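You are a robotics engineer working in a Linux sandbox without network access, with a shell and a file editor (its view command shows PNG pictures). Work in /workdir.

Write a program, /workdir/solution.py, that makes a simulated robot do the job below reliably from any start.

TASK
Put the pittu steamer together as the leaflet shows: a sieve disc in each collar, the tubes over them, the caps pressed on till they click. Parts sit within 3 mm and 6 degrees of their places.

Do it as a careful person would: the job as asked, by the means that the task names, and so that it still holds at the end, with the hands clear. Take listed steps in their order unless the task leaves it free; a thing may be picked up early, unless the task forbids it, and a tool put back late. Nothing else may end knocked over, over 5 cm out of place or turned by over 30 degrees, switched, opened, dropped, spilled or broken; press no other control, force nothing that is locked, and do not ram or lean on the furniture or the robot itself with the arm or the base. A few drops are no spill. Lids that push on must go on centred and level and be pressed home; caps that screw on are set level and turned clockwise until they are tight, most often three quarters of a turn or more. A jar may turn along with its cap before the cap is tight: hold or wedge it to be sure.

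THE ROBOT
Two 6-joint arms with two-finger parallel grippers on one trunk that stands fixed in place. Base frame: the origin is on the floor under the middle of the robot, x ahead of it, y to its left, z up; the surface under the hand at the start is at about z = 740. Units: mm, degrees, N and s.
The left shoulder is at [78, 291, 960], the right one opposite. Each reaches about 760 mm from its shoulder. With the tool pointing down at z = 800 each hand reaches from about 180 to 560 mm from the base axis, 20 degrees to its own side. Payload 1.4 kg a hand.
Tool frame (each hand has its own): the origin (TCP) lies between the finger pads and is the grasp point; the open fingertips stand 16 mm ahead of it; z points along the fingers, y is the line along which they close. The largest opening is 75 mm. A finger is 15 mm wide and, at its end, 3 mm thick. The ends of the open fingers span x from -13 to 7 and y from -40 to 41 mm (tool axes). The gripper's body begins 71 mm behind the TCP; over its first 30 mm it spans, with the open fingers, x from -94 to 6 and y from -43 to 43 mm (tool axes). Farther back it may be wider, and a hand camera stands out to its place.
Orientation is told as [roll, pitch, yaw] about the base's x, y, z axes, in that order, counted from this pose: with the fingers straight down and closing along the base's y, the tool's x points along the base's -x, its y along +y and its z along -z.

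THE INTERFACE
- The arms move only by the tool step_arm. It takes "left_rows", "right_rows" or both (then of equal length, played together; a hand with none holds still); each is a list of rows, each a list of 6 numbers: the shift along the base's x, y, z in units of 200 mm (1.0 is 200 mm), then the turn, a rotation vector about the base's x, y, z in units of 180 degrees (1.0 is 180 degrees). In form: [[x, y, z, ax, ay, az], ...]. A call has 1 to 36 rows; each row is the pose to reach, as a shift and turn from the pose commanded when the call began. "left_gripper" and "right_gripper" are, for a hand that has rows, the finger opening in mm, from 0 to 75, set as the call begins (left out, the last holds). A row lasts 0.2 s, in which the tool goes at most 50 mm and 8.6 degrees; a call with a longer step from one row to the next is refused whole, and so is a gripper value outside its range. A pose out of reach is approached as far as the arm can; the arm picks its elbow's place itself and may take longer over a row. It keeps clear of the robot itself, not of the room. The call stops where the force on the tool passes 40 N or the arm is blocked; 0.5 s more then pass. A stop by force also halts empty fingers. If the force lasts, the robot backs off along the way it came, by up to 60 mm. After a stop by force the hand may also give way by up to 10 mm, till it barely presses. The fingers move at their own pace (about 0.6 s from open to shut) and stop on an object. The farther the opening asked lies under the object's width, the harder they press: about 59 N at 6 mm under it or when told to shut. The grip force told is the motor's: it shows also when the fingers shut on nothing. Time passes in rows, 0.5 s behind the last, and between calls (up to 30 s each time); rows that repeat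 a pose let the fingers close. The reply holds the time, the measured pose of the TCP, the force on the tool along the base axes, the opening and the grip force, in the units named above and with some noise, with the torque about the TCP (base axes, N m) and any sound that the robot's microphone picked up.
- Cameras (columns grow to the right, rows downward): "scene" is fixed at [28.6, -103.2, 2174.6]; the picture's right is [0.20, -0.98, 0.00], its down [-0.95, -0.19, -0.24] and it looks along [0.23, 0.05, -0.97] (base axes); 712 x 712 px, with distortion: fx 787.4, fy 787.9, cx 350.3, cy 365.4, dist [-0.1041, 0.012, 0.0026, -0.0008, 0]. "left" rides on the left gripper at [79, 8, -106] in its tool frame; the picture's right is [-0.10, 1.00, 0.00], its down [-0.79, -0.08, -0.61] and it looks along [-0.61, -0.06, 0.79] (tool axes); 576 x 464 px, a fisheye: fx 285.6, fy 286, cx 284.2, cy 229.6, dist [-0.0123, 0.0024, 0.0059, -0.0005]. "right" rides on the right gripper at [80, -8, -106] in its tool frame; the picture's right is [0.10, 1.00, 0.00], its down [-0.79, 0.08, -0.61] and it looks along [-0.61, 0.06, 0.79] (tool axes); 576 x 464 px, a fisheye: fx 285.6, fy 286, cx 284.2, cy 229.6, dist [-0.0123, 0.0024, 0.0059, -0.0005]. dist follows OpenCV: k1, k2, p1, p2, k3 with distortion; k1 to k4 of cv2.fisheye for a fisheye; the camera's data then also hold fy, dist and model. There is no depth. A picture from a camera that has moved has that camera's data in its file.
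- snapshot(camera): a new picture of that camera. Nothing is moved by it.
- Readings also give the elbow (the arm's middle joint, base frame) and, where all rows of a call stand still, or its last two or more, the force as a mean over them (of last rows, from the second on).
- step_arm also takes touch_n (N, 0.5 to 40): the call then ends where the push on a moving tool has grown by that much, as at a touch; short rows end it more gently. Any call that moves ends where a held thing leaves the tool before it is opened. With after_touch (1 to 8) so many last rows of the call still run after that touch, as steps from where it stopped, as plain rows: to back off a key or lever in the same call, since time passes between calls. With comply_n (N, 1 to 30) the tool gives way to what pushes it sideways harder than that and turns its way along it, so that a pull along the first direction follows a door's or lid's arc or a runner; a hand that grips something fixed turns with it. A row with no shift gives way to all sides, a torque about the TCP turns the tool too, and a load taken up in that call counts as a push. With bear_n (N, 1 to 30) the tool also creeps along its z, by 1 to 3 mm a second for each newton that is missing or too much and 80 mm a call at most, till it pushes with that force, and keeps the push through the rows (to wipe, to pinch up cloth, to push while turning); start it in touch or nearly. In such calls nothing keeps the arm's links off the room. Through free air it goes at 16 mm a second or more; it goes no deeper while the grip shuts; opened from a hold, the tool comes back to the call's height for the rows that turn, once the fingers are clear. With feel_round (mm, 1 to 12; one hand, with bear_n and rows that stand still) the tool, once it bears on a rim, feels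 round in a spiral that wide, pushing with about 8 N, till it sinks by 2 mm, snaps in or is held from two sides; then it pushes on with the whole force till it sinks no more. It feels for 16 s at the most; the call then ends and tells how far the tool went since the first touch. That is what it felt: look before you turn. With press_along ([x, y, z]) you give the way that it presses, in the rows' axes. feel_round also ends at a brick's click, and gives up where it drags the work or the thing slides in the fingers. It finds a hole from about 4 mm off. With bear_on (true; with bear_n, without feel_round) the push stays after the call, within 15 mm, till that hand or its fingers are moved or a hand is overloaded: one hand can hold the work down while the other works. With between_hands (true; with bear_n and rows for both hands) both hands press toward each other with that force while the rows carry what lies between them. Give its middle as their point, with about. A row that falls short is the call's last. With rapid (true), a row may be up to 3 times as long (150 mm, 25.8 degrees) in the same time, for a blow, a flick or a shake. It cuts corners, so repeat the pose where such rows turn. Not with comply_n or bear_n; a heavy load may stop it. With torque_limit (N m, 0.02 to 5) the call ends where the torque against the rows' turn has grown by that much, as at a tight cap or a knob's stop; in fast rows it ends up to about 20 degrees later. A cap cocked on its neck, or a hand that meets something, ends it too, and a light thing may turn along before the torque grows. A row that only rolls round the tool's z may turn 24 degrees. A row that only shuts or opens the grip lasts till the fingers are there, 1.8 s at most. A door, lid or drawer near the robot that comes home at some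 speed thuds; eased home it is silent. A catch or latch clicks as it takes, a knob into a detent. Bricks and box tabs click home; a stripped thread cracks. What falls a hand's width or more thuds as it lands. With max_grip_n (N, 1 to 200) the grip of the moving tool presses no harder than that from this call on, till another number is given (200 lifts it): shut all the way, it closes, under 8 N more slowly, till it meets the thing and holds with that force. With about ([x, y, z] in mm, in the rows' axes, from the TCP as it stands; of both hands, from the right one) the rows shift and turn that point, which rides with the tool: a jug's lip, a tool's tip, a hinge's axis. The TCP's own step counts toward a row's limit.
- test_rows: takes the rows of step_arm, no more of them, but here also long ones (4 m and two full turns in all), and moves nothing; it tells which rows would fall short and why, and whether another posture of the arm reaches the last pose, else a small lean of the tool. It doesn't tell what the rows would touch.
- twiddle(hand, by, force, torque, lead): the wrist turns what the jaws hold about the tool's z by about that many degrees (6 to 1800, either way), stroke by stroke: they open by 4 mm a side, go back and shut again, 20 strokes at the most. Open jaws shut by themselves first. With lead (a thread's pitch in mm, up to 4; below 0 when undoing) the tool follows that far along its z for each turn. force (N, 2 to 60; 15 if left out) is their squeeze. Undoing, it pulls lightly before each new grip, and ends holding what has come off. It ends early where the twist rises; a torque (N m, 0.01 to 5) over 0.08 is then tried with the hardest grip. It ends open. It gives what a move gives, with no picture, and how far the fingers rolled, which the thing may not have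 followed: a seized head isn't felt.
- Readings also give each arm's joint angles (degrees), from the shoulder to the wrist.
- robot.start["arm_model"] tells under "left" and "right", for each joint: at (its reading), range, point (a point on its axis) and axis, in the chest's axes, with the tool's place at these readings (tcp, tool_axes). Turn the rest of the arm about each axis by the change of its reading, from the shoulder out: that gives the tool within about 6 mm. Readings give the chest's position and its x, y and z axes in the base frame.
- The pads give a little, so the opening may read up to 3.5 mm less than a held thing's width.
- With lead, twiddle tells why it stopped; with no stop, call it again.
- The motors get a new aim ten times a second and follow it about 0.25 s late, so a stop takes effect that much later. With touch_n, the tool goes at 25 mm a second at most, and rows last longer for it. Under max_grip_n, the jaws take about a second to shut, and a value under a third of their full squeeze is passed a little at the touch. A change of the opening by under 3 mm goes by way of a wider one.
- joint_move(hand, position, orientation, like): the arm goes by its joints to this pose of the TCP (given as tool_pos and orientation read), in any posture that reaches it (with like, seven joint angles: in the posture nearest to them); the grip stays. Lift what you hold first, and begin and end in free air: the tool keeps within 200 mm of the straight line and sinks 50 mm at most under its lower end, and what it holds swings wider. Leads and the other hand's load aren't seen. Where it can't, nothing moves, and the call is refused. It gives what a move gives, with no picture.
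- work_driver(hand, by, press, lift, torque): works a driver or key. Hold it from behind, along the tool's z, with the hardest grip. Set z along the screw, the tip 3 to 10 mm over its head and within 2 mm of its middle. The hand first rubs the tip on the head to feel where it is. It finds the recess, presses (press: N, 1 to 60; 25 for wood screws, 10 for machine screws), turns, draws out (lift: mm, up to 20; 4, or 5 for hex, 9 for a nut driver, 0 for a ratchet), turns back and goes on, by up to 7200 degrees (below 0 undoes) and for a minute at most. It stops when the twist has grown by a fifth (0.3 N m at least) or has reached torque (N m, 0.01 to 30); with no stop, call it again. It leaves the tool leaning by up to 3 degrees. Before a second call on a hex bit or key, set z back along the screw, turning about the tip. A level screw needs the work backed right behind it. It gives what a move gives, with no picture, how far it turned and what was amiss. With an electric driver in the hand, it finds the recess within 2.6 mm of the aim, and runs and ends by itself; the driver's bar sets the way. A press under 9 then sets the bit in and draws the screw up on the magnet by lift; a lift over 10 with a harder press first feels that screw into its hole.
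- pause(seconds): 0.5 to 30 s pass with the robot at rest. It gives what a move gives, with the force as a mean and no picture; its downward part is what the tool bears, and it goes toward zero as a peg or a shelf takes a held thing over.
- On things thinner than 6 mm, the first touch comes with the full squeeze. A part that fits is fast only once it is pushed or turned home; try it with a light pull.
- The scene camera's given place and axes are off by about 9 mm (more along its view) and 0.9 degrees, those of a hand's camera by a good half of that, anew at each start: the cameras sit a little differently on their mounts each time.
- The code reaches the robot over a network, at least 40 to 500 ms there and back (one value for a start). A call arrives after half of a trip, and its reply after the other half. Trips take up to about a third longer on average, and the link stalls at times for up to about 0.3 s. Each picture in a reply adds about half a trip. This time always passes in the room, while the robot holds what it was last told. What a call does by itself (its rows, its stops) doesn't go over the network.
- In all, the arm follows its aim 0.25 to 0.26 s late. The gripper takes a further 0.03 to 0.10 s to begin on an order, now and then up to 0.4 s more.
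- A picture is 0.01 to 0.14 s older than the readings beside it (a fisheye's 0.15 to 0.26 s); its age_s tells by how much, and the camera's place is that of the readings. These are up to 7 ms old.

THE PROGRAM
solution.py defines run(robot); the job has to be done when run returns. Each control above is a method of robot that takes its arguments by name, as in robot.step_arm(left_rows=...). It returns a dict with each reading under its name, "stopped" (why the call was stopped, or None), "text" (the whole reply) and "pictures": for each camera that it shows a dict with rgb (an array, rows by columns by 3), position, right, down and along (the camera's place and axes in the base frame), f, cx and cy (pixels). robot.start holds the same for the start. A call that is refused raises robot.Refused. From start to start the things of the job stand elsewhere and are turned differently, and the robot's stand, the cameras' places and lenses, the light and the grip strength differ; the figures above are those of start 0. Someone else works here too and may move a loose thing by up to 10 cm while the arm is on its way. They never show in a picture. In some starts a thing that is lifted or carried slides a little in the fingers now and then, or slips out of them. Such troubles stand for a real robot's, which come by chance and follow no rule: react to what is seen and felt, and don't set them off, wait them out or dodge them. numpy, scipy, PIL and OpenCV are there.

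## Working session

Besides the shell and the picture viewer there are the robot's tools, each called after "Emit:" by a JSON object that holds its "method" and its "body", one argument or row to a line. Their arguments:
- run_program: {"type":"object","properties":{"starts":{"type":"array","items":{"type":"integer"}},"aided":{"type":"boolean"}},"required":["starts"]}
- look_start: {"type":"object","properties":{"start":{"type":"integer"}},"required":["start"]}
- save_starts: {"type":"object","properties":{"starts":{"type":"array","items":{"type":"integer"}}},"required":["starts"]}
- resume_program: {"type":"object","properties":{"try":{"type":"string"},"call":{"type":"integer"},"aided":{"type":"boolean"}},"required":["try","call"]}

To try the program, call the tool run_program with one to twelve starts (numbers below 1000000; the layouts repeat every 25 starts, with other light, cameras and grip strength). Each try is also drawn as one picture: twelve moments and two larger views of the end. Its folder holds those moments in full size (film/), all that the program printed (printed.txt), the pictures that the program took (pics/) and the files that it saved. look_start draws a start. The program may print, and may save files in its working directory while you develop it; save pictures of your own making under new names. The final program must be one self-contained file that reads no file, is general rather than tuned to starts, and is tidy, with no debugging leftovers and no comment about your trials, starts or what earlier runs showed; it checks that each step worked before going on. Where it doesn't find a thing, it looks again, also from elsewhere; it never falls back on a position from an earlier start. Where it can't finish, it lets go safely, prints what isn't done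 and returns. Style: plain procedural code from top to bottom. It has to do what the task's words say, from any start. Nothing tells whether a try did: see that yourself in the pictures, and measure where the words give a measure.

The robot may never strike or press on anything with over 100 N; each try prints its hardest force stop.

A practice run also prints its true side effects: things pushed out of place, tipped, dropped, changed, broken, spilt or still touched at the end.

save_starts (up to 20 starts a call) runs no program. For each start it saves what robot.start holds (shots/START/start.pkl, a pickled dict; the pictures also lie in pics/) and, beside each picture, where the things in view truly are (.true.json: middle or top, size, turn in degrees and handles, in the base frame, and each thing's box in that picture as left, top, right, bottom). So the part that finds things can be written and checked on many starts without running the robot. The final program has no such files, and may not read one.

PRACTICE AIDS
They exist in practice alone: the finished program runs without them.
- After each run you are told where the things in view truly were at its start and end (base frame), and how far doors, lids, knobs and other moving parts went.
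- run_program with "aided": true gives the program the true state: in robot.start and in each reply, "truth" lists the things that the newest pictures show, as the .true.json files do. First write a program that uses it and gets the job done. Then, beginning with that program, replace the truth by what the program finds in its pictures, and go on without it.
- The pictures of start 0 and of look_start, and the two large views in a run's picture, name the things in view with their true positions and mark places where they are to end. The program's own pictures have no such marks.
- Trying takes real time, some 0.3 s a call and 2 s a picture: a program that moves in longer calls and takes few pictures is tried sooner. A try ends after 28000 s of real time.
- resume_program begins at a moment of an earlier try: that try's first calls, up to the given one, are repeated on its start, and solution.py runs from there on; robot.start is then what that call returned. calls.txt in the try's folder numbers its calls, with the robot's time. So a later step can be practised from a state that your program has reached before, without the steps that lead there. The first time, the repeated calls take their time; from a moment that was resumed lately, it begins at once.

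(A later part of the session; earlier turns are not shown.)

```bash
cd /workdir && cat src/2_vision.py
```

```text
# ---------------------------------------------------------------- pictures

def project(lens, points):
    """Pixels of points given in the camera's frame."""
    x, y, z, k = points[..., 0], points[..., 1], points[..., 2], lens["dist"]
    if lens["model"] == "fisheye":
        out = np.hypot(x, y) + 1e-6
        angle = np.arctan2(out, z)
        bent = np.minimum(angle * angle, 2.0)
        scale = angle * (1 + bent * (k[0] + bent * (k[1] + bent * (k[2] + bent * k[3])))) / out
        u, v = x * scale, y * scale
    else:
        a, b = x / z, y / z
        bent = np.minimum(a * a + b * b, 1.5)
        scale = 1 + bent * (k[0] + bent * (k[1] + bent * k[4]))
        u = a * scale + 2 * k[2] * a * b + k[3] * (bent + 2 * a * a)
        v = b * scale + k[2] * (bent + 2 * b * b) + 2 * k[3] * a * b
    return np.stack([lens["f"] * u + lens["cx"], lens["fy"] * v + lens["cy"]], -1)


def pixels(shot, points):
    return project(shot["lens"], carry(inv(shot["pose"]), points))


def sample(image, where, method=cv2.INTER_LINEAR):
    """The image's values at an array of pixels; zero outside it."""
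    flat = where.reshape(-1, 2).astype(np.float32)
    padded = np.vstack([flat, np.zeros((-len(flat) % 256, 2), np.float32)]).reshape(-1, 256, 2)
    if not len(flat):
        return np.zeros(where.shape[:-1] + image.shape[2:])
    values = cv2.remap(image, padded, None, method).reshape((-1,) + image.shape[2:])
    return values[:len(flat)].reshape(where.shape[:-1] + image.shape[2:])


def read_camera(picture):
    pose = shift(*picture["position"])
    pose[:3, :3] = Rotation.from_matrix(np.array([picture[key] for key in ("right", "down", "along")]).T).as_matrix()
    return pose


def camera_pose(job, camera):
    if camera == "scene":
        return nudge(job["scene"]["pose"], job["scene"]["error"])
    arm = job["arms"][camera]
    return tool_pose(arm) @ nudge(arm["mount"], arm["error"][MOUNT])


def open_view(job, shot):
    """1 where the picture shows the room, 0 where the robot itself or the lens's rim is in the way."""
    lens, mask = shot["lens"], np.ones(shot["colour"].shape[:2], np.uint8)
    for hand, arm in job["arms"].items():
        if hand == shot["camera"]:
            to_camera = inv(nudge(arm["mount"], arm["error"][MOUNT]))
            mask &= cv2.circle(np.zeros_like(mask), (int(lens["cx"]), int(lens["cy"])), 300, 1, -1)
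            body = [(x, y, z) for x in (-94, 7) for y in (-43, 43) for z in (-70, -101)]
            body += [(-10, y, -150) for y in (-35, 35)]
            fingers = [(FINGER_CORNERS + (0, arm["opening"] / 2, 0)) * (1, side, 1) for side in (1, -1)]
            for corners in fingers + [body]:
                spots = project(lens, carry(to_camera, corners))
                cv2.fillConvexPoly(mask, cv2.convexHull(spots.astype(np.int32)), 0)
        else:
            centres, radii = body_balls(arm, true_joints(arm)[None], arm["opening"])
            sizes = (radii + 8) * lens["f"] / norm(centres[0] - shot["pose"][:3, 3], axis=1)
            for (u, v), size in zip(pixels(shot, centres[0]), sizes):
                cv2.circle(mask, (int(u), int(v)), int(size), 0, -1)
    return cv2.erode(mask, np.ones((7, 7), np.uint8), borderValue=0).astype(np.float32)


def prepare(job, camera, picture, fingers_too=False):
    """A picture with what the fits need: colour, edge directions, and redness beside the table's wood."""
    red, green, blue = np.moveaxis(picture["rgb"].astype(np.float32), -1, 0)
    light = (red + green + blue) / 3
    colour = cv2.GaussianBlur(np.dstack([light, 1.2 * (red - blue), 0.6 * (red - 2 * green + blue)]), (0, 0), 0.6)
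    redness = np.log(cv2.GaussianBlur(red + 4, (0, 0), 0.9) / cv2.GaussianBlur(blue + 4, (0, 0), 0.9))
    lens = {key: picture[key] for key in ("f", "fy", "cx", "cy", "model")}
    lens["dist"] = [float(k) for k in picture["dist"]]
    shot = dict(camera=camera, lens=lens, colour=colour, pose=camera_pose(job, camera))
    shot["mask"] = open_view(job, shot)
    if camera not in job["wood"]:
        spots = pixels(shot, np.c_[disc_grid(300, 12) * (0.6, 1.5) + (480, 0), np.full(len(disc_grid(300, 12)), TABLE)])
        spots = spots[sample(shot["mask"], spots) > 0.99]
        reds = sample(redness, spots)
        wooden = reds > np.percentile(reds, 80) - 0.15
        job["wood"][camera] = np.median(sample(light, spots)[wooden]), np.median(reds[wooden])
    shot["colour"] /= job["wood"][camera][0]
    across, down = cv2.Sobel(colour, -1, 1, 0) / 8, cv2.Sobel(colour, -1, 0, 1) / 8
    xx, yy, xy = (across * across).sum(2), (down * down).sum(2), (across * down).sum(2)
    tensor = cv2.GaussianBlur(np.dstack([xx - yy, 2 * xy, xx + yy]), (0, 0), 0.9)
    tint = np.clip((redness - job["wood"][camera][1]) / 0.25, -1, 1)
    shot["cues"] = np.dstack([tensor[..., :2] / (tensor[..., 2:] + 0.03**2), tint])
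    if not fingers_too:
        shot["cues"] *= shot["mask"][..., None]
    return shot


def marks_of(shot, kind, pose, blockers=()):
    """A part's marks in the base frame, without those that the picture cannot show, and the share that is left."""
    eye = shot["pose"][:3, 3]
    marks = outline(kind, carry(inv(pose), eye))
    marks[:, :3], marks[:, 3:6] = carry(pose, marks[:, :3]), marks[:, 3:6] @ pose[:3, :3].T
    free = sample(shot["mask"], pixels(shot, marks[:, :3])) > 0.99
    for other, other_pose in blockers:
        if free.any():
            back = inv(other_pose)
            free[free] = ~hides(other, carry(back, marks[free, :3]), carry(back, eye))
    return marks[free], free.mean() if len(free) else 0.0


def match(shot, marks, points, cues):
    """How well the edges and the tints agree with the picture, for each trial place of the marks' points."""
    normals = pixels(shot, marks[:, :3] + marks[:, 3:6]) - pixels(shot, marks[:, :3])
    double = 2 * np.arctan2(normals[:, 1], normals[:, 0])
    values, edge = sample(cues, pixels(shot, points.astype(np.float32))), marks[:, 7] == 0
    edges = (values[:, edge, 0] * np.cos(double[edge]) + values[:, edge, 1] * np.sin(double[edge])).sum(1)
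    tints = (values[:, ~edge, 2] * marks[~edge, 7]).sum(1) + 0.5
    return edges / max(edge.sum(), 12) * np.clip(0.45 + 0.7 * tints / ((~edge).sum() + 1), 0.1, 1)


def find_edges(shot, marks, window):
    """Pixels from each mark to its edge, pixels per mm there, and how distinct the edge is."""
    spots = pixels(shot, marks[:, :3])
    normals = pixels(shot, marks[:, :3] + marks[:, 3:6] * 0.1) - spots
    scale = norm(normals, axis=1)
    normals /= scale[:, None]
    offsets = np.arange(-window - 1.5, window + 1.51, 0.5)
    lines = spots[:, None] + normals[:, None] * offsets[:, None]
    beside = normals[:, None, ::-1] * (1, -1)
    profile = sum(sample(shot["colour"], lines + beside * k, cv2.INTER_CUBIC) for k in (-1, 0, 1)) / 3
    slope, light = profile[:, 4:-2] - profile[:, 2:-4], profile[..., 0]
    inner, outer = light[:, 3:-3] - light[:, :-6], light[:, 3:-3] - light[:, 6:]
    ridge = np.minimum(inner, outer) / 2 + (inner + outer) / 4
    response = np.choose(marks[:, 6:7].astype(int), [norm(slope, axis=2), slope[..., 0], ridge])
    before, here, after, offsets = response[:, :-2], response[:, 1:-1], response[:, 2:], offsets[4:-4]
    peaks = np.where((here >= before) & (here >= after), np.maximum(here, 0), 0)
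    best = np.arange(len(marks)), (np.sqrt(peaks) * (1 - 0.6 * (offsets / window) ** 2)).argmax(1)
    bend = np.minimum(before[best] - 2 * here[best] + after[best], -1e-6)
    found = offsets[best[1]] + 0.5 * np.clip(0.5 * (before[best] - after[best]) / bend, -0.5, 0.5)
    return found, scale * 10, peaks[best] ** 2 / (peaks[best] ** 2 + 0.06**2)


def shift_per_step(marks, origin):
    """How far each mark moves along its normal for a step about origin."""
    return np.c_[marks[:, 3:6], np.radians(np.cross(marks[:, :3] - origin, marks[:, 3:6]))]


def fit_pose(shot, marks_at, pose, spread, random):
    """Fits an outline to the picture, near pose as far as the covariance spread allows.

    Returns the step from pose, the information that the picture gives on it, and the quality of the fit.
    """
    step, values, vectors = np.zeros(6), *np.linalg.eigh(spread)
    root = vectors * np.sqrt(np.maximum(values, 0))
    marks = marks_at(pose)
    if len(marks) < 14:
        return step, np.zeros((6, 6)), 0.0
    per_mm = shot["lens"]["f"] / norm(marks[:, :3].mean(0) - shot["pose"][:3, 3])
    doubt = per_mm * norm(shift_per_step(marks, pose[:3, 3]) @ root, axis=1).max()
    width = 1.6
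    while doubt * width > 1.5 and len(marks) >= 14:
        reach = doubt * width
        steps = step + np.vstack([np.zeros(6), random.normal(size=(int(min(150 + 4 * reach**2, 3000)), 6)) @ root.T * width])
        few, here = marks[::1 + len(marks) // 70], nudge(pose, step)[:3, 3]
        swings = Rotation.from_rotvec(steps[:, 3:] - step[3:], degrees=True).as_matrix()
        points = (few[:, :3] - here) @ swings.transpose(0, 2, 1) + (pose[:3, 3] + steps[:, :3])[:, None]
        cues = cv2.GaussianBlur(shot["cues"], (0, 0), min(reach / 10, 2.5)) if reach > 8 else shot["cues"]
        step = steps[match(shot, few, points, cues).argmax()]
        marks = marks_at(nudge(pose, step))
        width *= 0.3
    for window in (5, 4, 3, 2, 2) if doubt > 2 else (3, 2, 2):
        moved = nudge(pose, step)
        marks = marks_at(moved)
        edges = marks[marks[:, 7] == 0]
        if len(edges) < 12:
            return step, np.zeros((6, 6)), 0.0
        found, scale, distinct = find_edges(shot, edges, window)
        noise = window / 3
        weights = distinct / (1 + (found / noise) ** 2) / noise**2
        rows = shift_per_step(edges, moved[:3, 3]) * scale[:, None]
        info = rows.T @ (rows * weights[:, None])
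        step = spread @ np.linalg.solve(np.eye(6) + info @ spread, rows.T @ (weights * found) + info @ step)
    marks = marks_at(nudge(pose, step))
    return step, info, match(shot, marks, marks[None, :, :3], shot["cues"])[0]


# ---------------------------------------------------------------- the filter

ARM_SPREAD = np.r_[0.7, 0.4, 0.4, 2.3, 1.8, 2.0, 3, 2.5, 2, 0.2, 0.3, 0.1, [0.5] * 3, [0.1] * 3, 4.5, 3.5, 6, [0.3] * 3]
ARM_MEAN = np.r_[0, 0.1, 0.4, 0.3, 0, 0, 1, 0, -2, 0, -0.9, 0, [0] * 6, 0, 0, 2, 0, 0, 0]
GOOD_FIT = 0.3


def states(owner):
    return slice(owner["slot"], owner["slot"] + owner["size"])


def forget(job, part, spread):
    """Cuts a part's ties to the other estimates and gives it this spread."""
    job["spread"][states(part), :] = job["spread"][:, states(part)] = 0
    job["spread"][states(part), states(part)] = np.diag(np.square(spread))


def arm_effect(job, arm, point):
    """The step about point by which the tool is off, for each state of the filter."""
    base = true_base(arm)
    frames = links(arm["hand"], base, true_joints(arm))
    effect = np.zeros((6, len(job["spread"])))
    effect[:, arm["slot"]:arm["slot"] + 18] = np.c_[jacobian(arm["hand"], frames, point),
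                                                    lever(base[:3, 3], point), lever(frames[-1][:3, 3], point)]
    return effect


def camera_effect(job, camera, point):
    swing = lever(camera_pose(job, camera)[:3, 3], point)
    if camera == "scene":
        effect = np.zeros((6, len(job["spread"])))
        effect[:, states(job["scene"])] = swing
        return effect
    arm = job["arms"][camera]
    effect = arm_effect(job, arm, point)
    effect[:, arm["slot"] + 18:arm["slot"] + 24] = swing @ in_axes(tool_pose(arm))
    return effect


def part_effect(job, part):
    if part["arm"] is None:
        effect = np.zeros((6, len(job["spread"])))
        effect[:, states(part)] = np.eye(6)
        return effect
    effect = arm_effect(job, part["arm"], part_pose(part)[:3, 3])
    effect[:, states(part)] = in_axes(tool_pose(part["arm"]))
    return effect


def measurement_noise(shot, origin, step, info):
    """The covariance of a fit, with room for the errors that its marks share."""
    sight = origin - shot["pose"][:3, 3]
    noise = 3 * inv(info + np.eye(6) * 1e-5) + np.diag([0.2, 0.2, 0.2, 0.12, 0.12, 0.12]) ** 2
    noise[:3, :3] += np.outer(sight, sight) * 0.004**2
    noise[:3, :3] += np.eye(3) * ((0.15 * norm(sight) / shot["lens"]["f"]) ** 2 + (0.03 * norm(step[:3])) ** 2)
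    return noise


def correct(job, effect, step, noise):
    """The Kalman update for a measured step, of which effect tells how it follows from the states."""
    gain = job["spread"] @ effect.T @ inv(effect @ job["spread"] @ effect.T + noise)
    change = gain @ step
    job["spread"] -= gain @ effect @ job["spread"]
    job["spread"] = (job["spread"] + job["spread"].T) / 2
    for owner in (*job["arms"].values(), job["scene"]):
        owner["error"] = owner["error"] + change[states(owner)]
    for part in job["parts"]:
        if part["pose"] is not None:
            part["pose"] = nudge(part["pose"], change[states(part)])


def unbiased(step, info, spread):
    """Takes the pull of the prior back out of a fitted step."""
    return step + inv(info + np.eye(6) * 1e-5) @ np.linalg.solve(spread + np.eye(6) * 1e-9, step)


def fit_mount(job, shot):
    """Finds how a hand's camera sits on its mount from the fingers that it shows."""
    arm = job["arms"][shot["camera"]]
    tool = tool_pose(arm)
    eye = carry(inv(tool), shot["pose"][:3, 3])

    def marks_at(pose):
        marks = finger_outline(arm["opening"], eye)
        return np.c_[carry(pose, marks[:, :3]), marks[:, 3:6] @ pose[:3, :3].T, marks[:, 6:]]

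    effect = arm_effect(job, arm, tool[:3, 3]) - camera_effect(job, arm["hand"], tool[:3, 3])
    spread = effect @ job["spread"] @ effect.T
    step, info, quality = fit_pose(shot, marks_at, tool, spread, job["random"])
    if quality > GOOD_FIT:
        correct(job, effect, unbiased(step, info, spread), 2 * inv(info + np.eye(6) * 1e-5) + np.eye(6) * 0.1**2)
    return quality > GOOD_FIT


def blockers_of(job, part):
    return [(other["kind"], part_pose(other)) for other in job["parts"] if other is not part and other["pose"] is not None]


def track(job, shot, part, slack=(0, 0, 0, 0, 0, 0)):
    """Fits a part near its estimate, or as far from it as slack allows, and learns from that.

    Returns True where it is found, False where it is not there, None where the picture cannot tell.
    """
    shot["pose"] = camera_pose(job, shot["camera"])
    pose = part_pose(part)
    origin, size = pose[:3, 3], SHAPES[part["kind"]]["radius"]
    blockers = [(kind, other) for kind, other in blockers_of(job, part)
                if may_hide(shot["pose"][:3, 3], pose, part["kind"], other, kind)]
    marks, share = marks_of(shot, part["kind"], pose, blockers)
    if share < 0.25 or len(marks) < 18 or size * shot["lens"]["f"] / norm(origin - shot["pose"][:3, 3]) < 7:
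        return None
    effect = part_effect(job, part) - camera_effect(job, shot["camera"], origin)
    expected = effect @ job["spread"] @ effect.T + np.eye(6) * 1e-4
    own = effect[:, states(part)]
    spread = expected + own @ np.diag(np.square(slack)) @ own.T
    step, info, quality = fit_pose(shot, lambda at: marks_of(shot, part["kind"], at, blockers)[0], pose,
                                   spread + np.diag([0.4, 0.4, 0.4, 0.1, 0.1, 0.1]) ** 2, job["random"])
    part["quality"] = quality
    if quality < GOOD_FIT:
        return False if share > 0.6 else None
    noise = measurement_noise(shot, origin, step, info)
    step = unbiased(step, info, spread + np.diag([0.4, 0.4, 0.4, 0.1, 0.1, 0.1]) ** 2)
    surprise = step @ np.linalg.solve(expected + noise, step)
    part["surprise"] = surprise
    if surprise > 25:
        job["spread"][states(part), states(part)] += np.diag(np.square(slack))
        surprise = step @ np.linalg.solve(spread + noise, step)
    correct(job, effect, step, noise * max(1.0, surprise / 12))
    return True


def may_hide(eye, pose, kind, other_pose, other_kind):
    """Whether the other part is near enough to the line of sight to hide some of this one."""
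    (middle, reach), (other, other_reach) = [
        (carry(at, UP * SHAPES[name]["height"] / 2), np.hypot(SHAPES[name]["radius"], SHAPES[name]["height"] / 2))
        for at, name in ((pose, kind), (other_pose, other_kind))]
    share = np.clip((other - eye) @ (middle - eye) / norm(middle - eye) ** 2, 0, 1)
    return norm(eye + share * (middle - eye) - other) < reach + other_reach


# ---------------------------------------------------------------- finding things on the table

CELL = 4.0
TILE = 16
AREA_CORNER = np.array([190.0, -670.0])
AREA_CELLS = (11 * TILE, 20 * TILE)


def cell_places():
    return np.moveaxis(np.indices(AREA_CELLS), 0, -1) * CELL + AREA_CORNER


def score_map(shot, kind, blockers):
    """For each cell of the table, how well the part would match there and how much the picture counts."""
    places, scores, counts = cell_places(), np.zeros(AREA_CELLS), np.zeros(AREA_CELLS)
    eye = shot["pose"][:3, 3]
    for i in range(0, AREA_CELLS[0], TILE):
        for j in range(0, AREA_CELLS[1], TILE):
            tile = np.s_[i:i + TILE, j:j + TILE]
            feet = np.c_[places[tile].reshape(-1, 2), np.full(TILE * TILE, TABLE)]
            middle = feet.mean(0)
            size = SHAPES[kind]["radius"] * shot["lens"]["f"] / norm(middle - eye)
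            if size < 7 or not sample(shot["mask"], pixels(shot, feet[::5] + UP * SHAPES[kind]["height"] / 2)).any():
                continue
            marks = outline(kind, eye - middle)
            if kind == "lid":
                marks = marks[(norm(marks[:, :2], axis=1) > 80) | (marks[:, 7] != 0)]
            marks = marks[::1 + len(marks) // 60]
            points = feet[:, None] + marks[:, :3]
            few = points[:, ::6].reshape(-1, 3)
            free = sample(shot["mask"], pixels(shot, few)) > 0.99
            for other, pose in blockers:
                if may_hide(eye, shift(*middle), "pot", pose, other):
                    free &= ~hides(other, carry(inv(pose), few), carry(inv(pose), eye))
            share = free.reshape(len(feet), -1).mean(1)
            marks[:, :3] += middle
            scores[tile] = (match(shot, marks, points, shot["cues"]) / np.maximum(share, 0.6)).reshape(TILE, TILE)
            counts[tile] = (np.clip(2 * share - 0.6, 0, 1) * min(size / 14, 1)).reshape(TILE, TILE)
    return scores, counts


def best_cells(scores, count, apart):
    """The count highest peaks of a map, as (place, score)."""
    places, scores, peaks = cell_places(), scores.copy(), []
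    for _ in range(count):
        cell = np.unravel_index(scores.argmax(), scores.shape)
        peaks.append((places[cell], scores[cell]))
        scores[norm(places - places[cell], axis=2) < apart] = -1
    return peaks


def standing(shots, kind, place):
    """The pose of a part that stands at place, the lid turned as it matches best, and its score."""
    best = None, -1.0
    for yaw in range(0, 120, 6) if kind == "lid" else (0,):
        pose, total, weight = shift(*place, TABLE) @ turn(2, float(yaw)), 0.0, 0.01
        for shot in shots:
            marks, share = marks_of(shot, kind, pose)
            if len(marks) >= 14:
                trials = marks[:, :3] + np.c_[disc_grid(4, 2), np.zeros(13)][:, None]
                total, weight = total + share * match(shot, marks, trials, shot["cues"]).max(), weight + share
        if total / weight > best[1]:
            best = pose, total / weight
    return best
```

```bash
cd /workdir && cat src/3_job.py src/4_motion.py src/6_survey.py dev/x1.py dev/devhead.py dev/devtail.py build.sh
```

```text
# ---------------------------------------------------------------- the state of the job

def read_pose(reply, hand):
    pose = shift(*reply[hand + "_tool_pos"])
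    pose[:3, :3] = Rotation.from_euler("xyz", reply[hand + "_orientation"], degrees=True).as_matrix()
    return pose @ DOWN


def note(job, reply):
    """Takes over the readings of a reply."""
    for hand, arm in job["arms"].items():
        read = solve_joints(hand, nominal_base(hand), read_pose(reply, hand))
        listed = np.delete(reply[hand + "_joint angles"], 2)
        read = listed if read is None or abs(read - listed).max() > 0.5 else read
        moved = np.where(abs(read - arm["read"]) > 0.06, read - arm["read"], 0)
        arm["play"] = np.clip(arm["play"] - moved, -BACKLASH, BACKLASH)
        arm["read"], arm["opening"] = read, float(reply[hand + "_gripper_width"])
        arm["force"] = np.array(reply[hand + "_ft_force"], float)
        kept = np.exp(-(norm(moved) + 0.3) / 25)
        stray = np.arange(arm["slot"], arm["slot"] + 24)[STRAY]
        weight = 0 if arm["held"] is None else SHAPES[arm["held"]["kind"]]["weight"]
        arm["error"][STRAY] *= kept
        job["spread"][stray, :] *= kept
        job["spread"][:, stray] *= kept
        job["spread"][stray, stray] += (1 - kept**2) * (ARM_SPREAD[STRAY] * (1.3 + weight / 2)) ** 2
    return reply


def begin(robot):
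    """The job's state at the start: nothing found yet, nothing calibrated."""
    start = robot.start
    kinds = ["pot", "lid"] + ["disc"] * 3 + ["tube"] * 3 + ["cap"] * 3
    job = dict(robot=robot, random=np.random.default_rng(1), wood={}, arms={}, clutter=None,
               scene=dict(slot=48, size=6, error=np.zeros(6), pose=read_camera(start["pictures"]["scene"])),
               parts=[dict(kind=kind, slot=54 + 6 * i, size=6, pose=None, arm=None, seat=None)
                      for i, kind in enumerate(kinds)],
               spread=np.diag(np.r_[ARM_SPREAD, ARM_SPREAD, 8, 8, 12, 0.8, 0.8, 0.8, np.zeros(6 * len(kinds))] ** 2))
    for i, hand in enumerate(SIDE):
        read = np.delete(start[hand + "_joint angles"], 2)
        job["arms"][hand] = dict(hand=hand, slot=24 * i, size=24, error=ARM_MEAN.copy(), read=read, held=None,
                                 play=np.zeros(6), command=read, friction=FRICTION.copy(), droop=DROOP.copy(),
                                 mount=inv(read_pose(start, hand)) @ read_camera(start["pictures"][hand]))
        wrist_pitch, base_x = 24 * i + 3, 24 * i + 6
        tie = np.eye(len(job["spread"]))
        tie[base_x, wrist_pitch] = 4.2
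        job["spread"] = tie @ job["spread"] @ tie.T
    note(job, start)
    return job


# ---------------------------------------------------------------- moving the soft joints
# A joint moves only once its command leads it by its friction (in degrees). The commands allow for that and
# for the load, and each free move refines the figures.

STIFFNESS = np.array([1.4, 1.4, 1.4, 0.175, 0.175, 0.175])
FRICTION = np.array([0.42, 1.45, 1.15, 1.25, 1.0, 0.8])
DROOP = np.array([0.0, -0.15, -0.15, 0.0, 0.0, 0.0])
ROW_UNITS = np.array([200.0] * 3 + [180.0] * 3)


def motor_pose(hand, joints):
    return links(hand, nominal_base(hand), joints)[-1]


def at_ease(arm):
    """The command that leaves every joint in the middle of its friction."""
    return arm["read"] + arm["droop"] - load_torques(arm, arm["read"]) / STIFFNESS


def take_command(job, arm, joints):
    """Sets the command outright, where it is not known any more."""
    pose = motor_pose(arm["hand"], joints)
    angles = Rotation.from_matrix((pose @ DOWN)[:3, :3]).as_euler("xyz", degrees=True)
    arm["command"] = joints
    try:
        note(job, job["robot"].joint_move(hand=arm["hand"], position=pose[:3, 3].tolist(), orientation=angles.tolist(),
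                                          like=np.insert(joints, 2, 0.0).tolist()))
    except job["robot"].Refused as refusal:
        log("joint_move refused", refusal)  #dev
        return False
    return True


def send(job, arm, commands, opening=None):
    """Plays joint commands, one a row. Returns why the arm was stopped, or None."""
    hand, rows, last = arm["hand"], [], arm["command"]
    for command in commands:
        step = step_between(motor_pose(hand, last), motor_pose(hand, command))
        count = int(max(norm(step[:3]) / 45, norm(step[3:]) / 7.7)) + 1
        rows += list(np.linspace(last, command, count + 1)[1:])
        last = command
    for first in range(0, len(rows), 36):
        origin, batch = motor_pose(hand, arm["command"]), rows[first:first + 36]
        order = {hand + "_rows": [(step_between(origin, motor_pose(hand, row)) / ROW_UNITS).tolist() for row in batch]}
        if opening is not None:
            order[hand + "_gripper"] = float(opening)
        reply = note(job, job["robot"].step_arm(**order))
        arm["command"], arm["reply"] = batch[-1], reply
        if reply["stopped"]:
            log("STOPPED", reply["stopped"], reply["text"][:300])  #dev
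            take_command(job, arm, at_ease(arm))
            return reply["stopped"]
    return None


def set_jaws(job, arm, opening):
    return send(job, arm, [at_ease(arm)] * 4, opening)


def glide(job, arm, waypoints, speed=40.0, opening=None, free=True):
    """Moves smoothly through true joint angles at up to speed mm a row. Returns why it was stopped, or None."""
    corners = np.vstack([true_joints(arm), waypoints])
    legs = np.abs(np.diff(corners, axis=0))
    lengths = np.r_[0, np.cumsum(np.maximum(norm(legs[:, :3] * (8, 8, 6), axis=1), legs[:, 3:].max(1) * 6) + 1e-6)]
    share = np.linspace(0, 1, int(1.5 * lengths[-1] / speed + np.sqrt(lengths[-1]) / 5) + 3)[1:]
    reached = lengths[-1] * share**2 * (3 - 2 * share)
    push, last, commands = np.zeros(6), corners[0], []
    for joints in np.array([np.interp(reached, lengths, column) for column in corners.T]).T:
        push, last = np.clip(push + (joints - last) / 0.08, -1, 1), joints
        motors = joints - joint_error(arm, joints - arm["error"][JOINTS]) + push * BACKLASH - (1 - abs(push)) * arm["play"]
        commands.append(motors + push * arm["friction"] + arm["droop"] - load_torques(arm, motors) / STIFFNESS)
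    stopped = send(job, arm, commands + commands[-1:] * 3 + [commands[-1] - push * arm["friction"]], opening)
    miss = arm["read"] - motors
    log("  glide", arm["hand"][0], len(commands), "push", push.round(1), "miss", miss, level=2)  #dev
    if free and not stopped:
        if abs(miss).max() > 4:
            take_command(job, arm, at_ease(arm))
            return "held back"
        miss = np.clip(miss, -1.0, 1.0) * (abs(push) == 1)
        arm["droop"] -= 0.4 * miss
        arm["friction"] = np.clip(arm["friction"] - 0.2 * miss * push, 0.6 * FRICTION, 1.5 * FRICTION)
    return stopped


def settle(job, arm, joints, point, within, tries=5):
    """Corrects the posture till a point that rides with the tool is within so many mm of its aim, seen from above.

    The last millimetres are left to the wrist, whose steps are the finest.
    """
    wanted = tool_pose(arm, joints)
    for attempt in range(tries + 1):
        now = true_joints(arm)
        pose = tool_pose(arm)
        off, swing = carry(wanted, point) - carry(pose, point), norm(step_between(pose, wanted)[3:])
        log("  settle", attempt, off, round(swing, 2), level=2)  #dev
        if norm(off[:2]) < within and abs(off[2]) < 1.5 * within + 0.5 and swing < 1.6:
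            return True
        if attempt == tries:
            break
        goal = joints
        if norm(off[:2]) < 3.5 and abs(off[2]) < 1.5 * within + 0.3 and swing < 1.0:
            moves = jacobian(arm["hand"], links(arm["hand"], true_base(arm), now), carry(pose, point))[:2, 3:5]
            goal = now + np.r_[0, 0, 0, np.linalg.solve(moves, off[:2]), 0]
        if glide(job, arm, [np.where(abs(goal - now) > 0.08, goal, now)]):
            break
    return False


# ---------------------------------------------------------------- looking

REST = np.array([5.0, -22.0, 105.0, 80.0, 90.0, 0.0])
VIEWS = (((340, 230, 1000), -25, 10), ((370, 340, 970), 15, 15), ((470, 200, 980), 0, 30))
ON_TABLE = np.array([1.0, 1.0, 0.0, 0.0, 0.0, 1.0])
SURE = {"lid": 0.5, "pot": 0.5, "cap": 0.6, "disc": 0.55, "tube": 0.42}


def snap(job, camera, fingers_too=False):
    picture = job["robot"].snapshot(camera=camera)["pictures"][camera]
    if fingers_too:
        fit_mount(job, prepare(job, camera, picture, True))
    shot = prepare(job, camera, picture)
    shot["rgb"] = picture["rgb"]  #dev
    return shot


def known(job, kind=None):
    return [part for part in job["parts"] if part["pose"] is not None and kind in (None, part["kind"])]


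def slack_of(part, amount):
    """How far a part may have got from its estimate."""
    turning = 2.0 if part["kind"] == "lid" else 0.0
    if part["arm"] is not None:
        return np.array([1.0, 0.2, 1.0, 0.3, 1.5, 0.3]) * amount
    if part["seat"] is not None:
        return np.array([1.0, 1.0, 0.3, 0.3, 0.3, turning]) * amount
    return np.array([1.0, 1.0, 0.0, 0.0, 0.0, turning]) * amount


def check_all(job, shot):
    """Tracks every known part in the picture, big ones first, and gives up those that twice were not there."""
    for part in known(job):
        found = track(job, shot, part, slack_of(part, 2.0))
        log("  track", shot["camera"], part["kind"], part_pose(part)[:3, 3], found, round(part.get("quality", 0), 2), round(part.get("surprise", 0), 1), level=2 if found is not None else 9)  #dev
        if found is not None:
            part["trust"] = min(part["trust"] + 1, 2) if found else part["trust"] - 1
        if part["trust"] < 0 and part["arm"] is None and part["seat"] is None:
            part["pose"] = None
    shot["pose"] = camera_pose(job, shot["camera"])


def discover(job, shot):
    """Searches the whole picture for the parts that are missing."""
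    for kind in SURE:
        missing = [part for part in job["parts"] if part["kind"] == kind and part["pose"] is None]
        if not missing:
            continue
        scores, counts = score_map(shot, kind, [(other["kind"], part_pose(other)) for other in known(job)])
        for other in known(job):
            apart = SHAPES[other["kind"]]["radius"] + SHAPES[kind]["radius"] - 12
            scores[norm(cell_places() - part_pose(other)[:2, 3], axis=2) < apart] = 0
        peaks = best_cells(scores * (counts > 0.3), len(missing) + 3, 1.6 * SHAPES[kind]["radius"])
        candidates = [standing([shot], kind, place) for place, score in peaks if score > 0.25]
        for pose, score in sorted(candidates, key=lambda candidate: -candidate[1]):
            if missing and score > SURE[kind]:
                part = missing[0]
                part.update(pose=pose, trust=0, seat=None)
                enter(job, shot, part)
                log("found", shot["camera"], kind, pose[:2, 3], round(score, 2))  #dev
                if track(job, shot, part, slack_of(part, 2.0)):
                    missing.pop(0)
                else:
                    part["pose"] = None


def enter(job, shot, part):
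    """Gives a newly found part the doubt of the camera that found it."""
    forget(job, part, slack_of(part, 4.0) + 0.05)
    middle = carry(part["pose"], UP * SHAPES[part["kind"]]["height"] / 2)
    sight = middle - shot["pose"][:3, 3]
    effect = camera_effect(job, shot["camera"], middle)[:3]
    tie = np.eye(len(job["spread"]))
    tie[part["slot"]:part["slot"] + 2] += effect[:2] - np.outer(sight[:2] / sight[2], effect[2])
    job["spread"] = tie @ job["spread"] @ tie.T


def run(robot):
    job = begin(robot)
    for hand, arm in job["arms"].items():
        fit_mount(job, prepare(job, hand, robot.start["pictures"][hand], True))
        take_command(job, arm, REST)
    note(job, robot.pause(seconds=1.0))
    for camera in ("scene", "left", "right"):
        shot = snap(job, camera, camera != "scene")
        check_all(job, shot); discover(job, shot)
    for hand, arm in job["arms"].items():
        for (x, y, z), yaw, lean in VIEWS:
            joints = joints_for(arm, aim((x, y * SIDE[hand], z), yaw * SIDE[hand], lean))
            log(hand, joints, glide(job, arm, [joints]))
            shot = snap(job, hand); check_all(job, shot); discover(job, shot)
        for k in range(3):
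            joints = joints_for(arm, aim((430 + 20 * k, 200 * SIDE[hand], 950 - 15 * k), -15 * SIDE[hand], 25))
            glide(job, arm, [joints]); log("settled", settle(job, arm, joints, np.array([40., 0, 90]), 0.6, 6))
        glide(job, arm, [REST])
    shot = snap(job, "scene"); check_all(job, shot)
    for part in known(job): log(part["kind"], part["pose"][:3, 3], np.sqrt(np.diag(job["spread"]))[states(part)][:2], part["trust"])
    for arm in job["arms"].values(): log(arm["error"], arm["friction"], arm["droop"])
    arm = job["arms"]["left"]
    if abs(robot.start["left_tool_pos"][1] - 146.3) < .2:
      for y in (0, 300):
        for z in (765, 850):
          for lean in (0, 15, 30):
            origin = motor_pose("left", arm["command"])
            rows = [(step_between(origin, aim((x, y, z), bearing_of("left", (300, y)), lean)) / ROW_UNITS).tolist() for x in range(380, 150, -10)]
            r = robot.test_rows(left_rows=rows); log(y, z, lean, {k: v for k, v in r.items() if "short" in k})

import pickle, time
np.set_printoptions(precision=2, suppress=True, linewidth=220)
cv2.setNumThreads(1)
_LOG = dict(file=None, rec=None)
def log(*a, level=1):
    if level > 3: return
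    if _LOG["file"] is None: _LOG["file"] = open("dev.txt", "w")
    rec = _LOG["rec"]
    print(f"[{len(rec.log) if rec else 0} {rec.last.get('t', 0) if rec else 0:.0f}]", *a, file=_LOG["file"], flush=True)
class Rec:
    def __init__(s, robot): s.r = robot; s.start = robot.start; s.Refused = robot.Refused; s.log = []; s.last = robot.start; s.truth = robot.start.get("truth")
    def __getattr__(s, n):
        def f(**k):
            r = getattr(s.r, n)(**k)
            s.log.append((n, k, {a: (b if a != 'pictures' else {c: {x: y for x, y in p.items() if x != 'rgb'} for c, p in b.items()}) for a, b in r.items()}))
            if 'left_tool_pos' in r: s.last = r
            if n == 'snapshot': s.truth = r.get("truth")
            return r
        return f

_run = run
def run(robot):
    rec = _LOG["rec"] = Rec(robot)
    try:
        _run(rec)
    except Exception:
        import traceback; log(traceback.format_exc()); raise
    finally:
        pickle.dump(rec.log, open("log.pkl", "wb")); log("cpu", time.process_time())
#!/bin/bash
# build.sh dev [experiment] | final
cd /workdir
if [ "$1" = final ]; then cat src/[0-9]_*.py | grep -v '#dev$' > solution.py
else { echo 'import os; os.environ["OMP_NUM_THREADS"]=os.environ["OPENBLAS_NUM_THREADS"]="1"'; cat src/1_*.py dev/devhead.py src/[2-9]_*.py $2 dev/devtail.py; } > solution.py; fi
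python -m py_compile solution.py && wc -l solution.py
```

```bash
cd /workdir && grep -v "track\|glide" runs/009_start3/dev.txt; cat dev/lib.py; ls runs/009_start0 runs/009_start0/pics; cat shots/0/pics/*scene*.true.json | head -c 2500
```

```text
[4 4] found scene pot [502. -46.] 0.91
[4 4] found scene cap [ 294. -294.] 0.93
[4 4] found scene cap [ 330. -102.] 0.91
[4 4] found scene cap [ 422. -218.] 0.77
[4 4] found scene tube [ 530. -366.] 0.67
[4 4] found scene tube [ 418. -306.] 0.63
[4 4] found scene tube [ 518. -250.] 0.58
[5 4] found left lid [478. 326.] 0.69
[5 4] found left disc [294. 154.] 0.77
[5 4] found left disc [282. -14.] 0.65
[5 4] found left disc [494. 162.] 0.63
[7 20] left [15.57  2.06 97.55 71.36 88.27 -9.29] None
[9 24] left [ -7.06   2.49 103.85  59.3   92.35   7.63] None
[11 29] left [16.18 13.63 91.89 45.97 97.92 14.03] None
[13 32]   settle 0 [-0.59 -1.59  1.74] 0.47
[14 34]   settle 1 [ 0.96 -0.74  0.65] 0.17
[15 36]   settle 2 [ 1.26 -0.46  0.88] 0.23
[16 38]   settle 3 [-0.47  0.14  0.76] 0.26
[16 38] settled True
[17 40]   settle 0 [-1.16  0.45 -1.57] 0.26
[18 42]   settle 1 [-1.25 -0.1  -1.3 ] 0.18
[19 44]   settle 2 [-0.36 -0.46 -0.57] 0.1
[19 44] settled True
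[20 46]   settle 0 [ 0.54  1.19 -1.68] 0.28
[21 48]   settle 1 [-2.47  2.25 -2.05] 0.68
[22 50]   settle 2 [-0.15  0.44  0.75] 0.26
[22 50] settled True
[24 59] right [15.23  4.11 95.53 71.4  88.21 -9.62] None
[26 64] right [ -6.79   4.02 102.46  59.3   92.39   7.88] None
[28 68] right [15.89 15.3  89.98 46.32 97.52 13.95] None
[30 72]   settle 0 [ 0.5  -0.15  1.65] 0.26
[31 73]   settle 1 [-0.69  0.09 -1.63] 0.42
[32 75]   settle 2 [-0.12 -0.11 -0.68] 0.19
[32 75] settled True
[33 78]   settle 0 [1.37 0.19 1.18] 0.28
[34 79]   settle 1 [-1.54 -0.82  0.71] 0.41
[35 81]   settle 2 [-0.44 -1.04  0.91] 0.25
[36 83]   settle 3 [ 0.24 -0.84  0.92] 0.25
[37 85]   settle 4 [-0.04 -0.01  0.85] 0.41
[37 85] settled True
[38 87]   settle 0 [ 1.33  0.23 -0.45] 0.16
[39 89]   settle 1 [ 1.33  0.13 -0.56] 0.26
[40 91]   settle 2 [-1.56 -0.61 -1.12] 0.56
[41 93]   settle 3 [ 0.73 -0.3  -0.77] 0.31
[42 95]   settle 4 [ 0.44 -0.15 -0.94] 0.3
[42 95] settled True
[44 100] pot [503.75 -50.98 740.01] [2.28 2.77] 2
[44 100] lid [480.59 331.53 740.  ] [2.98 2.7 ] 2
[44 100] disc [294.9  158.55 740.  ] [2.49 2.17] 2
[44 100] disc [283.09  -8.76 740.  ] [2.27 2.14] 2
[44 100] disc [494.58 168.85 740.  ] [2.54 2.74] 2
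[44 100] tube [ 533.85 -365.64  740.  ] [2.77 2.88] 2
[44 100] tube [ 420.44 -309.55  740.01] [2.6  2.49] 2
[44 100] tube [ 519.78 -249.63  740.  ] [2.48 2.83] 2
[44 100] cap [ 297.77 -298.    740.  ] [2.56 2.16] 2
[44 100] cap [ 334.37 -102.97  740.  ] [2.27 2.24] 2
[44 100] cap [ 426.32 -219.86  740.  ] [2.41 2.5 ] 2
[44 100] [-0.44  0.59  0.12  3.07 -1.11  3.63 12.2   3.56 -1.17 -0.1  -0.51  0.01  0.01 -0.   -0.    0.   -0.    0.   -3.17 -1.01  7.65 -0.2   0.25  0.14] [0.57 1.38 0.97 1.36 1.02 0.71] [-0.09  0.29 -0.19  0.02  0.03 -0.09]
[44 100] [-0.9   0.4   0.07  1.04 -3.33  1.16  4.09 -3.46 -0.94 -0.22 -0.68 -0.02 -0.01 -0.   -0.01 -0.   -0.    0.   -1.22 -1.19  0.16 -0.24  0.11 -0.08] [0.56 1.43 1.19 1.28 1.19 0.71] [-0.06  0.15 -0.26  0.03 -0.05 -0.07]
[44 100] cpu 15.900315687
import pickle,types,time,sys,json,glob,os
os.environ['OMP_NUM_THREADS']='1'; os.environ['OPENBLAS_NUM_THREADS']='1'
for _f in sorted(glob.glob('/workdir/src/[0-9]_*.py')): exec(compile(open(_f).read(),_f,'exec'))
np.set_printoptions(precision=2,suppress=True,linewidth=200); cv2.setNumThreads(1)
from vis0 import show,tile,load
KIND={'steamer pot':'pot','three-collar lid':'lid','sieve disc':'disc','steaming tube':'tube','tube cap':'cap'}
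def start_of(s): return pickle.load(open(f'/workdir/shots/{s}/start.pkl','rb'))
def things_of(s):
    out={}
    for k in (s%25,s%25+25):
        for f in glob.glob(f'/workdir/shots/{k}/pics/*.true.json'):
            for t in json.load(open(f))['things']: out[(t['name'],*t['centre'])]=t
        if k==s%25 and s<25: break
    return list(out.values())
runs/009_start0:
calls.txt
dev.txt
film
film.png
log.pkl
pics
printed.txt
solution.py

runs/009_start0/pics:
000_left.json
000_left.png
000_right.json
000_right.png
000_scene.json
000_scene.png
004_scene.json
004_scene.png
005_left.json
005_left.png
007_right.json
007_right.png
011_left.json
011_left.png
013_left.json
013_left.png
016_left.json
016_left.png
040_right.json
040_right.png
043_right.json
043_right.png
045_right.json
045_right.png
056_scene.json
056_scene.png
{"time_s": 0.0, "things": [{"name": "steamer pot", "centre": [484.0, 94.0, 781.0], "size": [191.0, 191.0, 82.0], "yaw": 72.0, "tilt": 0, "foot_top_z": [740.0, 822.0], "box": [237, 239, 332, 342]}, {"name": "three-collar lid", "centre": [617.0, 360.0, 753.0], "size": [184.0, 184.0, 26.0], "yaw": 13.0, "tilt": 0, "foot_top_z": [740.0, 766.0], "box": [115, 166, 209, 254]}, {"name": "sieve disc", "centre": [317.0, -1.0, 751.0], "size": [41.0, 41.0, 22.0], "yaw": -108.0, "tilt": 0, "foot_top_z": [740.0, 762.0], "box": [303, 381, 325, 403]}, {"name": "steaming tube", "centre": [506.0, -122.0, 802.0], "size": [60.0, 60.0, 125.0], "yaw": 75.0, "tilt": 0, "foot_top_z": [740.0, 865.0]}, {"name": "sieve disc", "centre": [370.0, 428.0, 751.0], "size": [41.0, 41.0, 22.0], "yaw": 12.0, "tilt": 0, "foot_top_z": [740.0, 762.0], "box": [86, 313, 107, 334]}, {"name": "steaming tube", "centre": [536.0, -407.0, 802.0], "size": [60.0, 60.0, 125.0], "yaw": -111.0, "tilt": 0, "foot_top_z":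 [740.0, 865.0], "box": [531, 283, 579, 334]}, {"name": "sieve disc", "centre": [278.0, 225.0, 751.0], "size": [41.0, 41.0, 22.0], "yaw": 114.0, "tilt": 0, "foot_top_z": [740.0, 762.0], "box": [187, 378, 200, 401]}, {"name": "steaming tube", "centre": [396.0, -238.0, 802.0], "size": [60.0, 60.0, 125.0], "yaw": 79.0, "tilt": 0, "foot_top_z": [740.0, 865.0], "box": [444, 342, 473, 383]}, {"name": "tube cap", "centre": [287.0, -294.0, 755.0], "size": [59.0, 59.0, 31.0], "yaw": 127.0, "tilt": 0, "foot_top_z": [740.0, 771.0], "box": [460, 443, 479, 452]}, {"name": "tube cap", "centre": [367.0, -120.0, 755.0], "size": [59.0, 59.0, 31.0], "yaw": -166.0, "tilt": 0, "foot_top_z": [740.0, 771.0], "box": [367, 363, 398, 393]}, {"name": "tube cap", "centre": [403.0, -366.0, 755.0], "size": [59.0, 59.0, 31.0], "yaw": -146.0, "tilt": 0, "foot_top_z": [740.0, 771.0], "box": [500, 365, 533, 398]}]}
```

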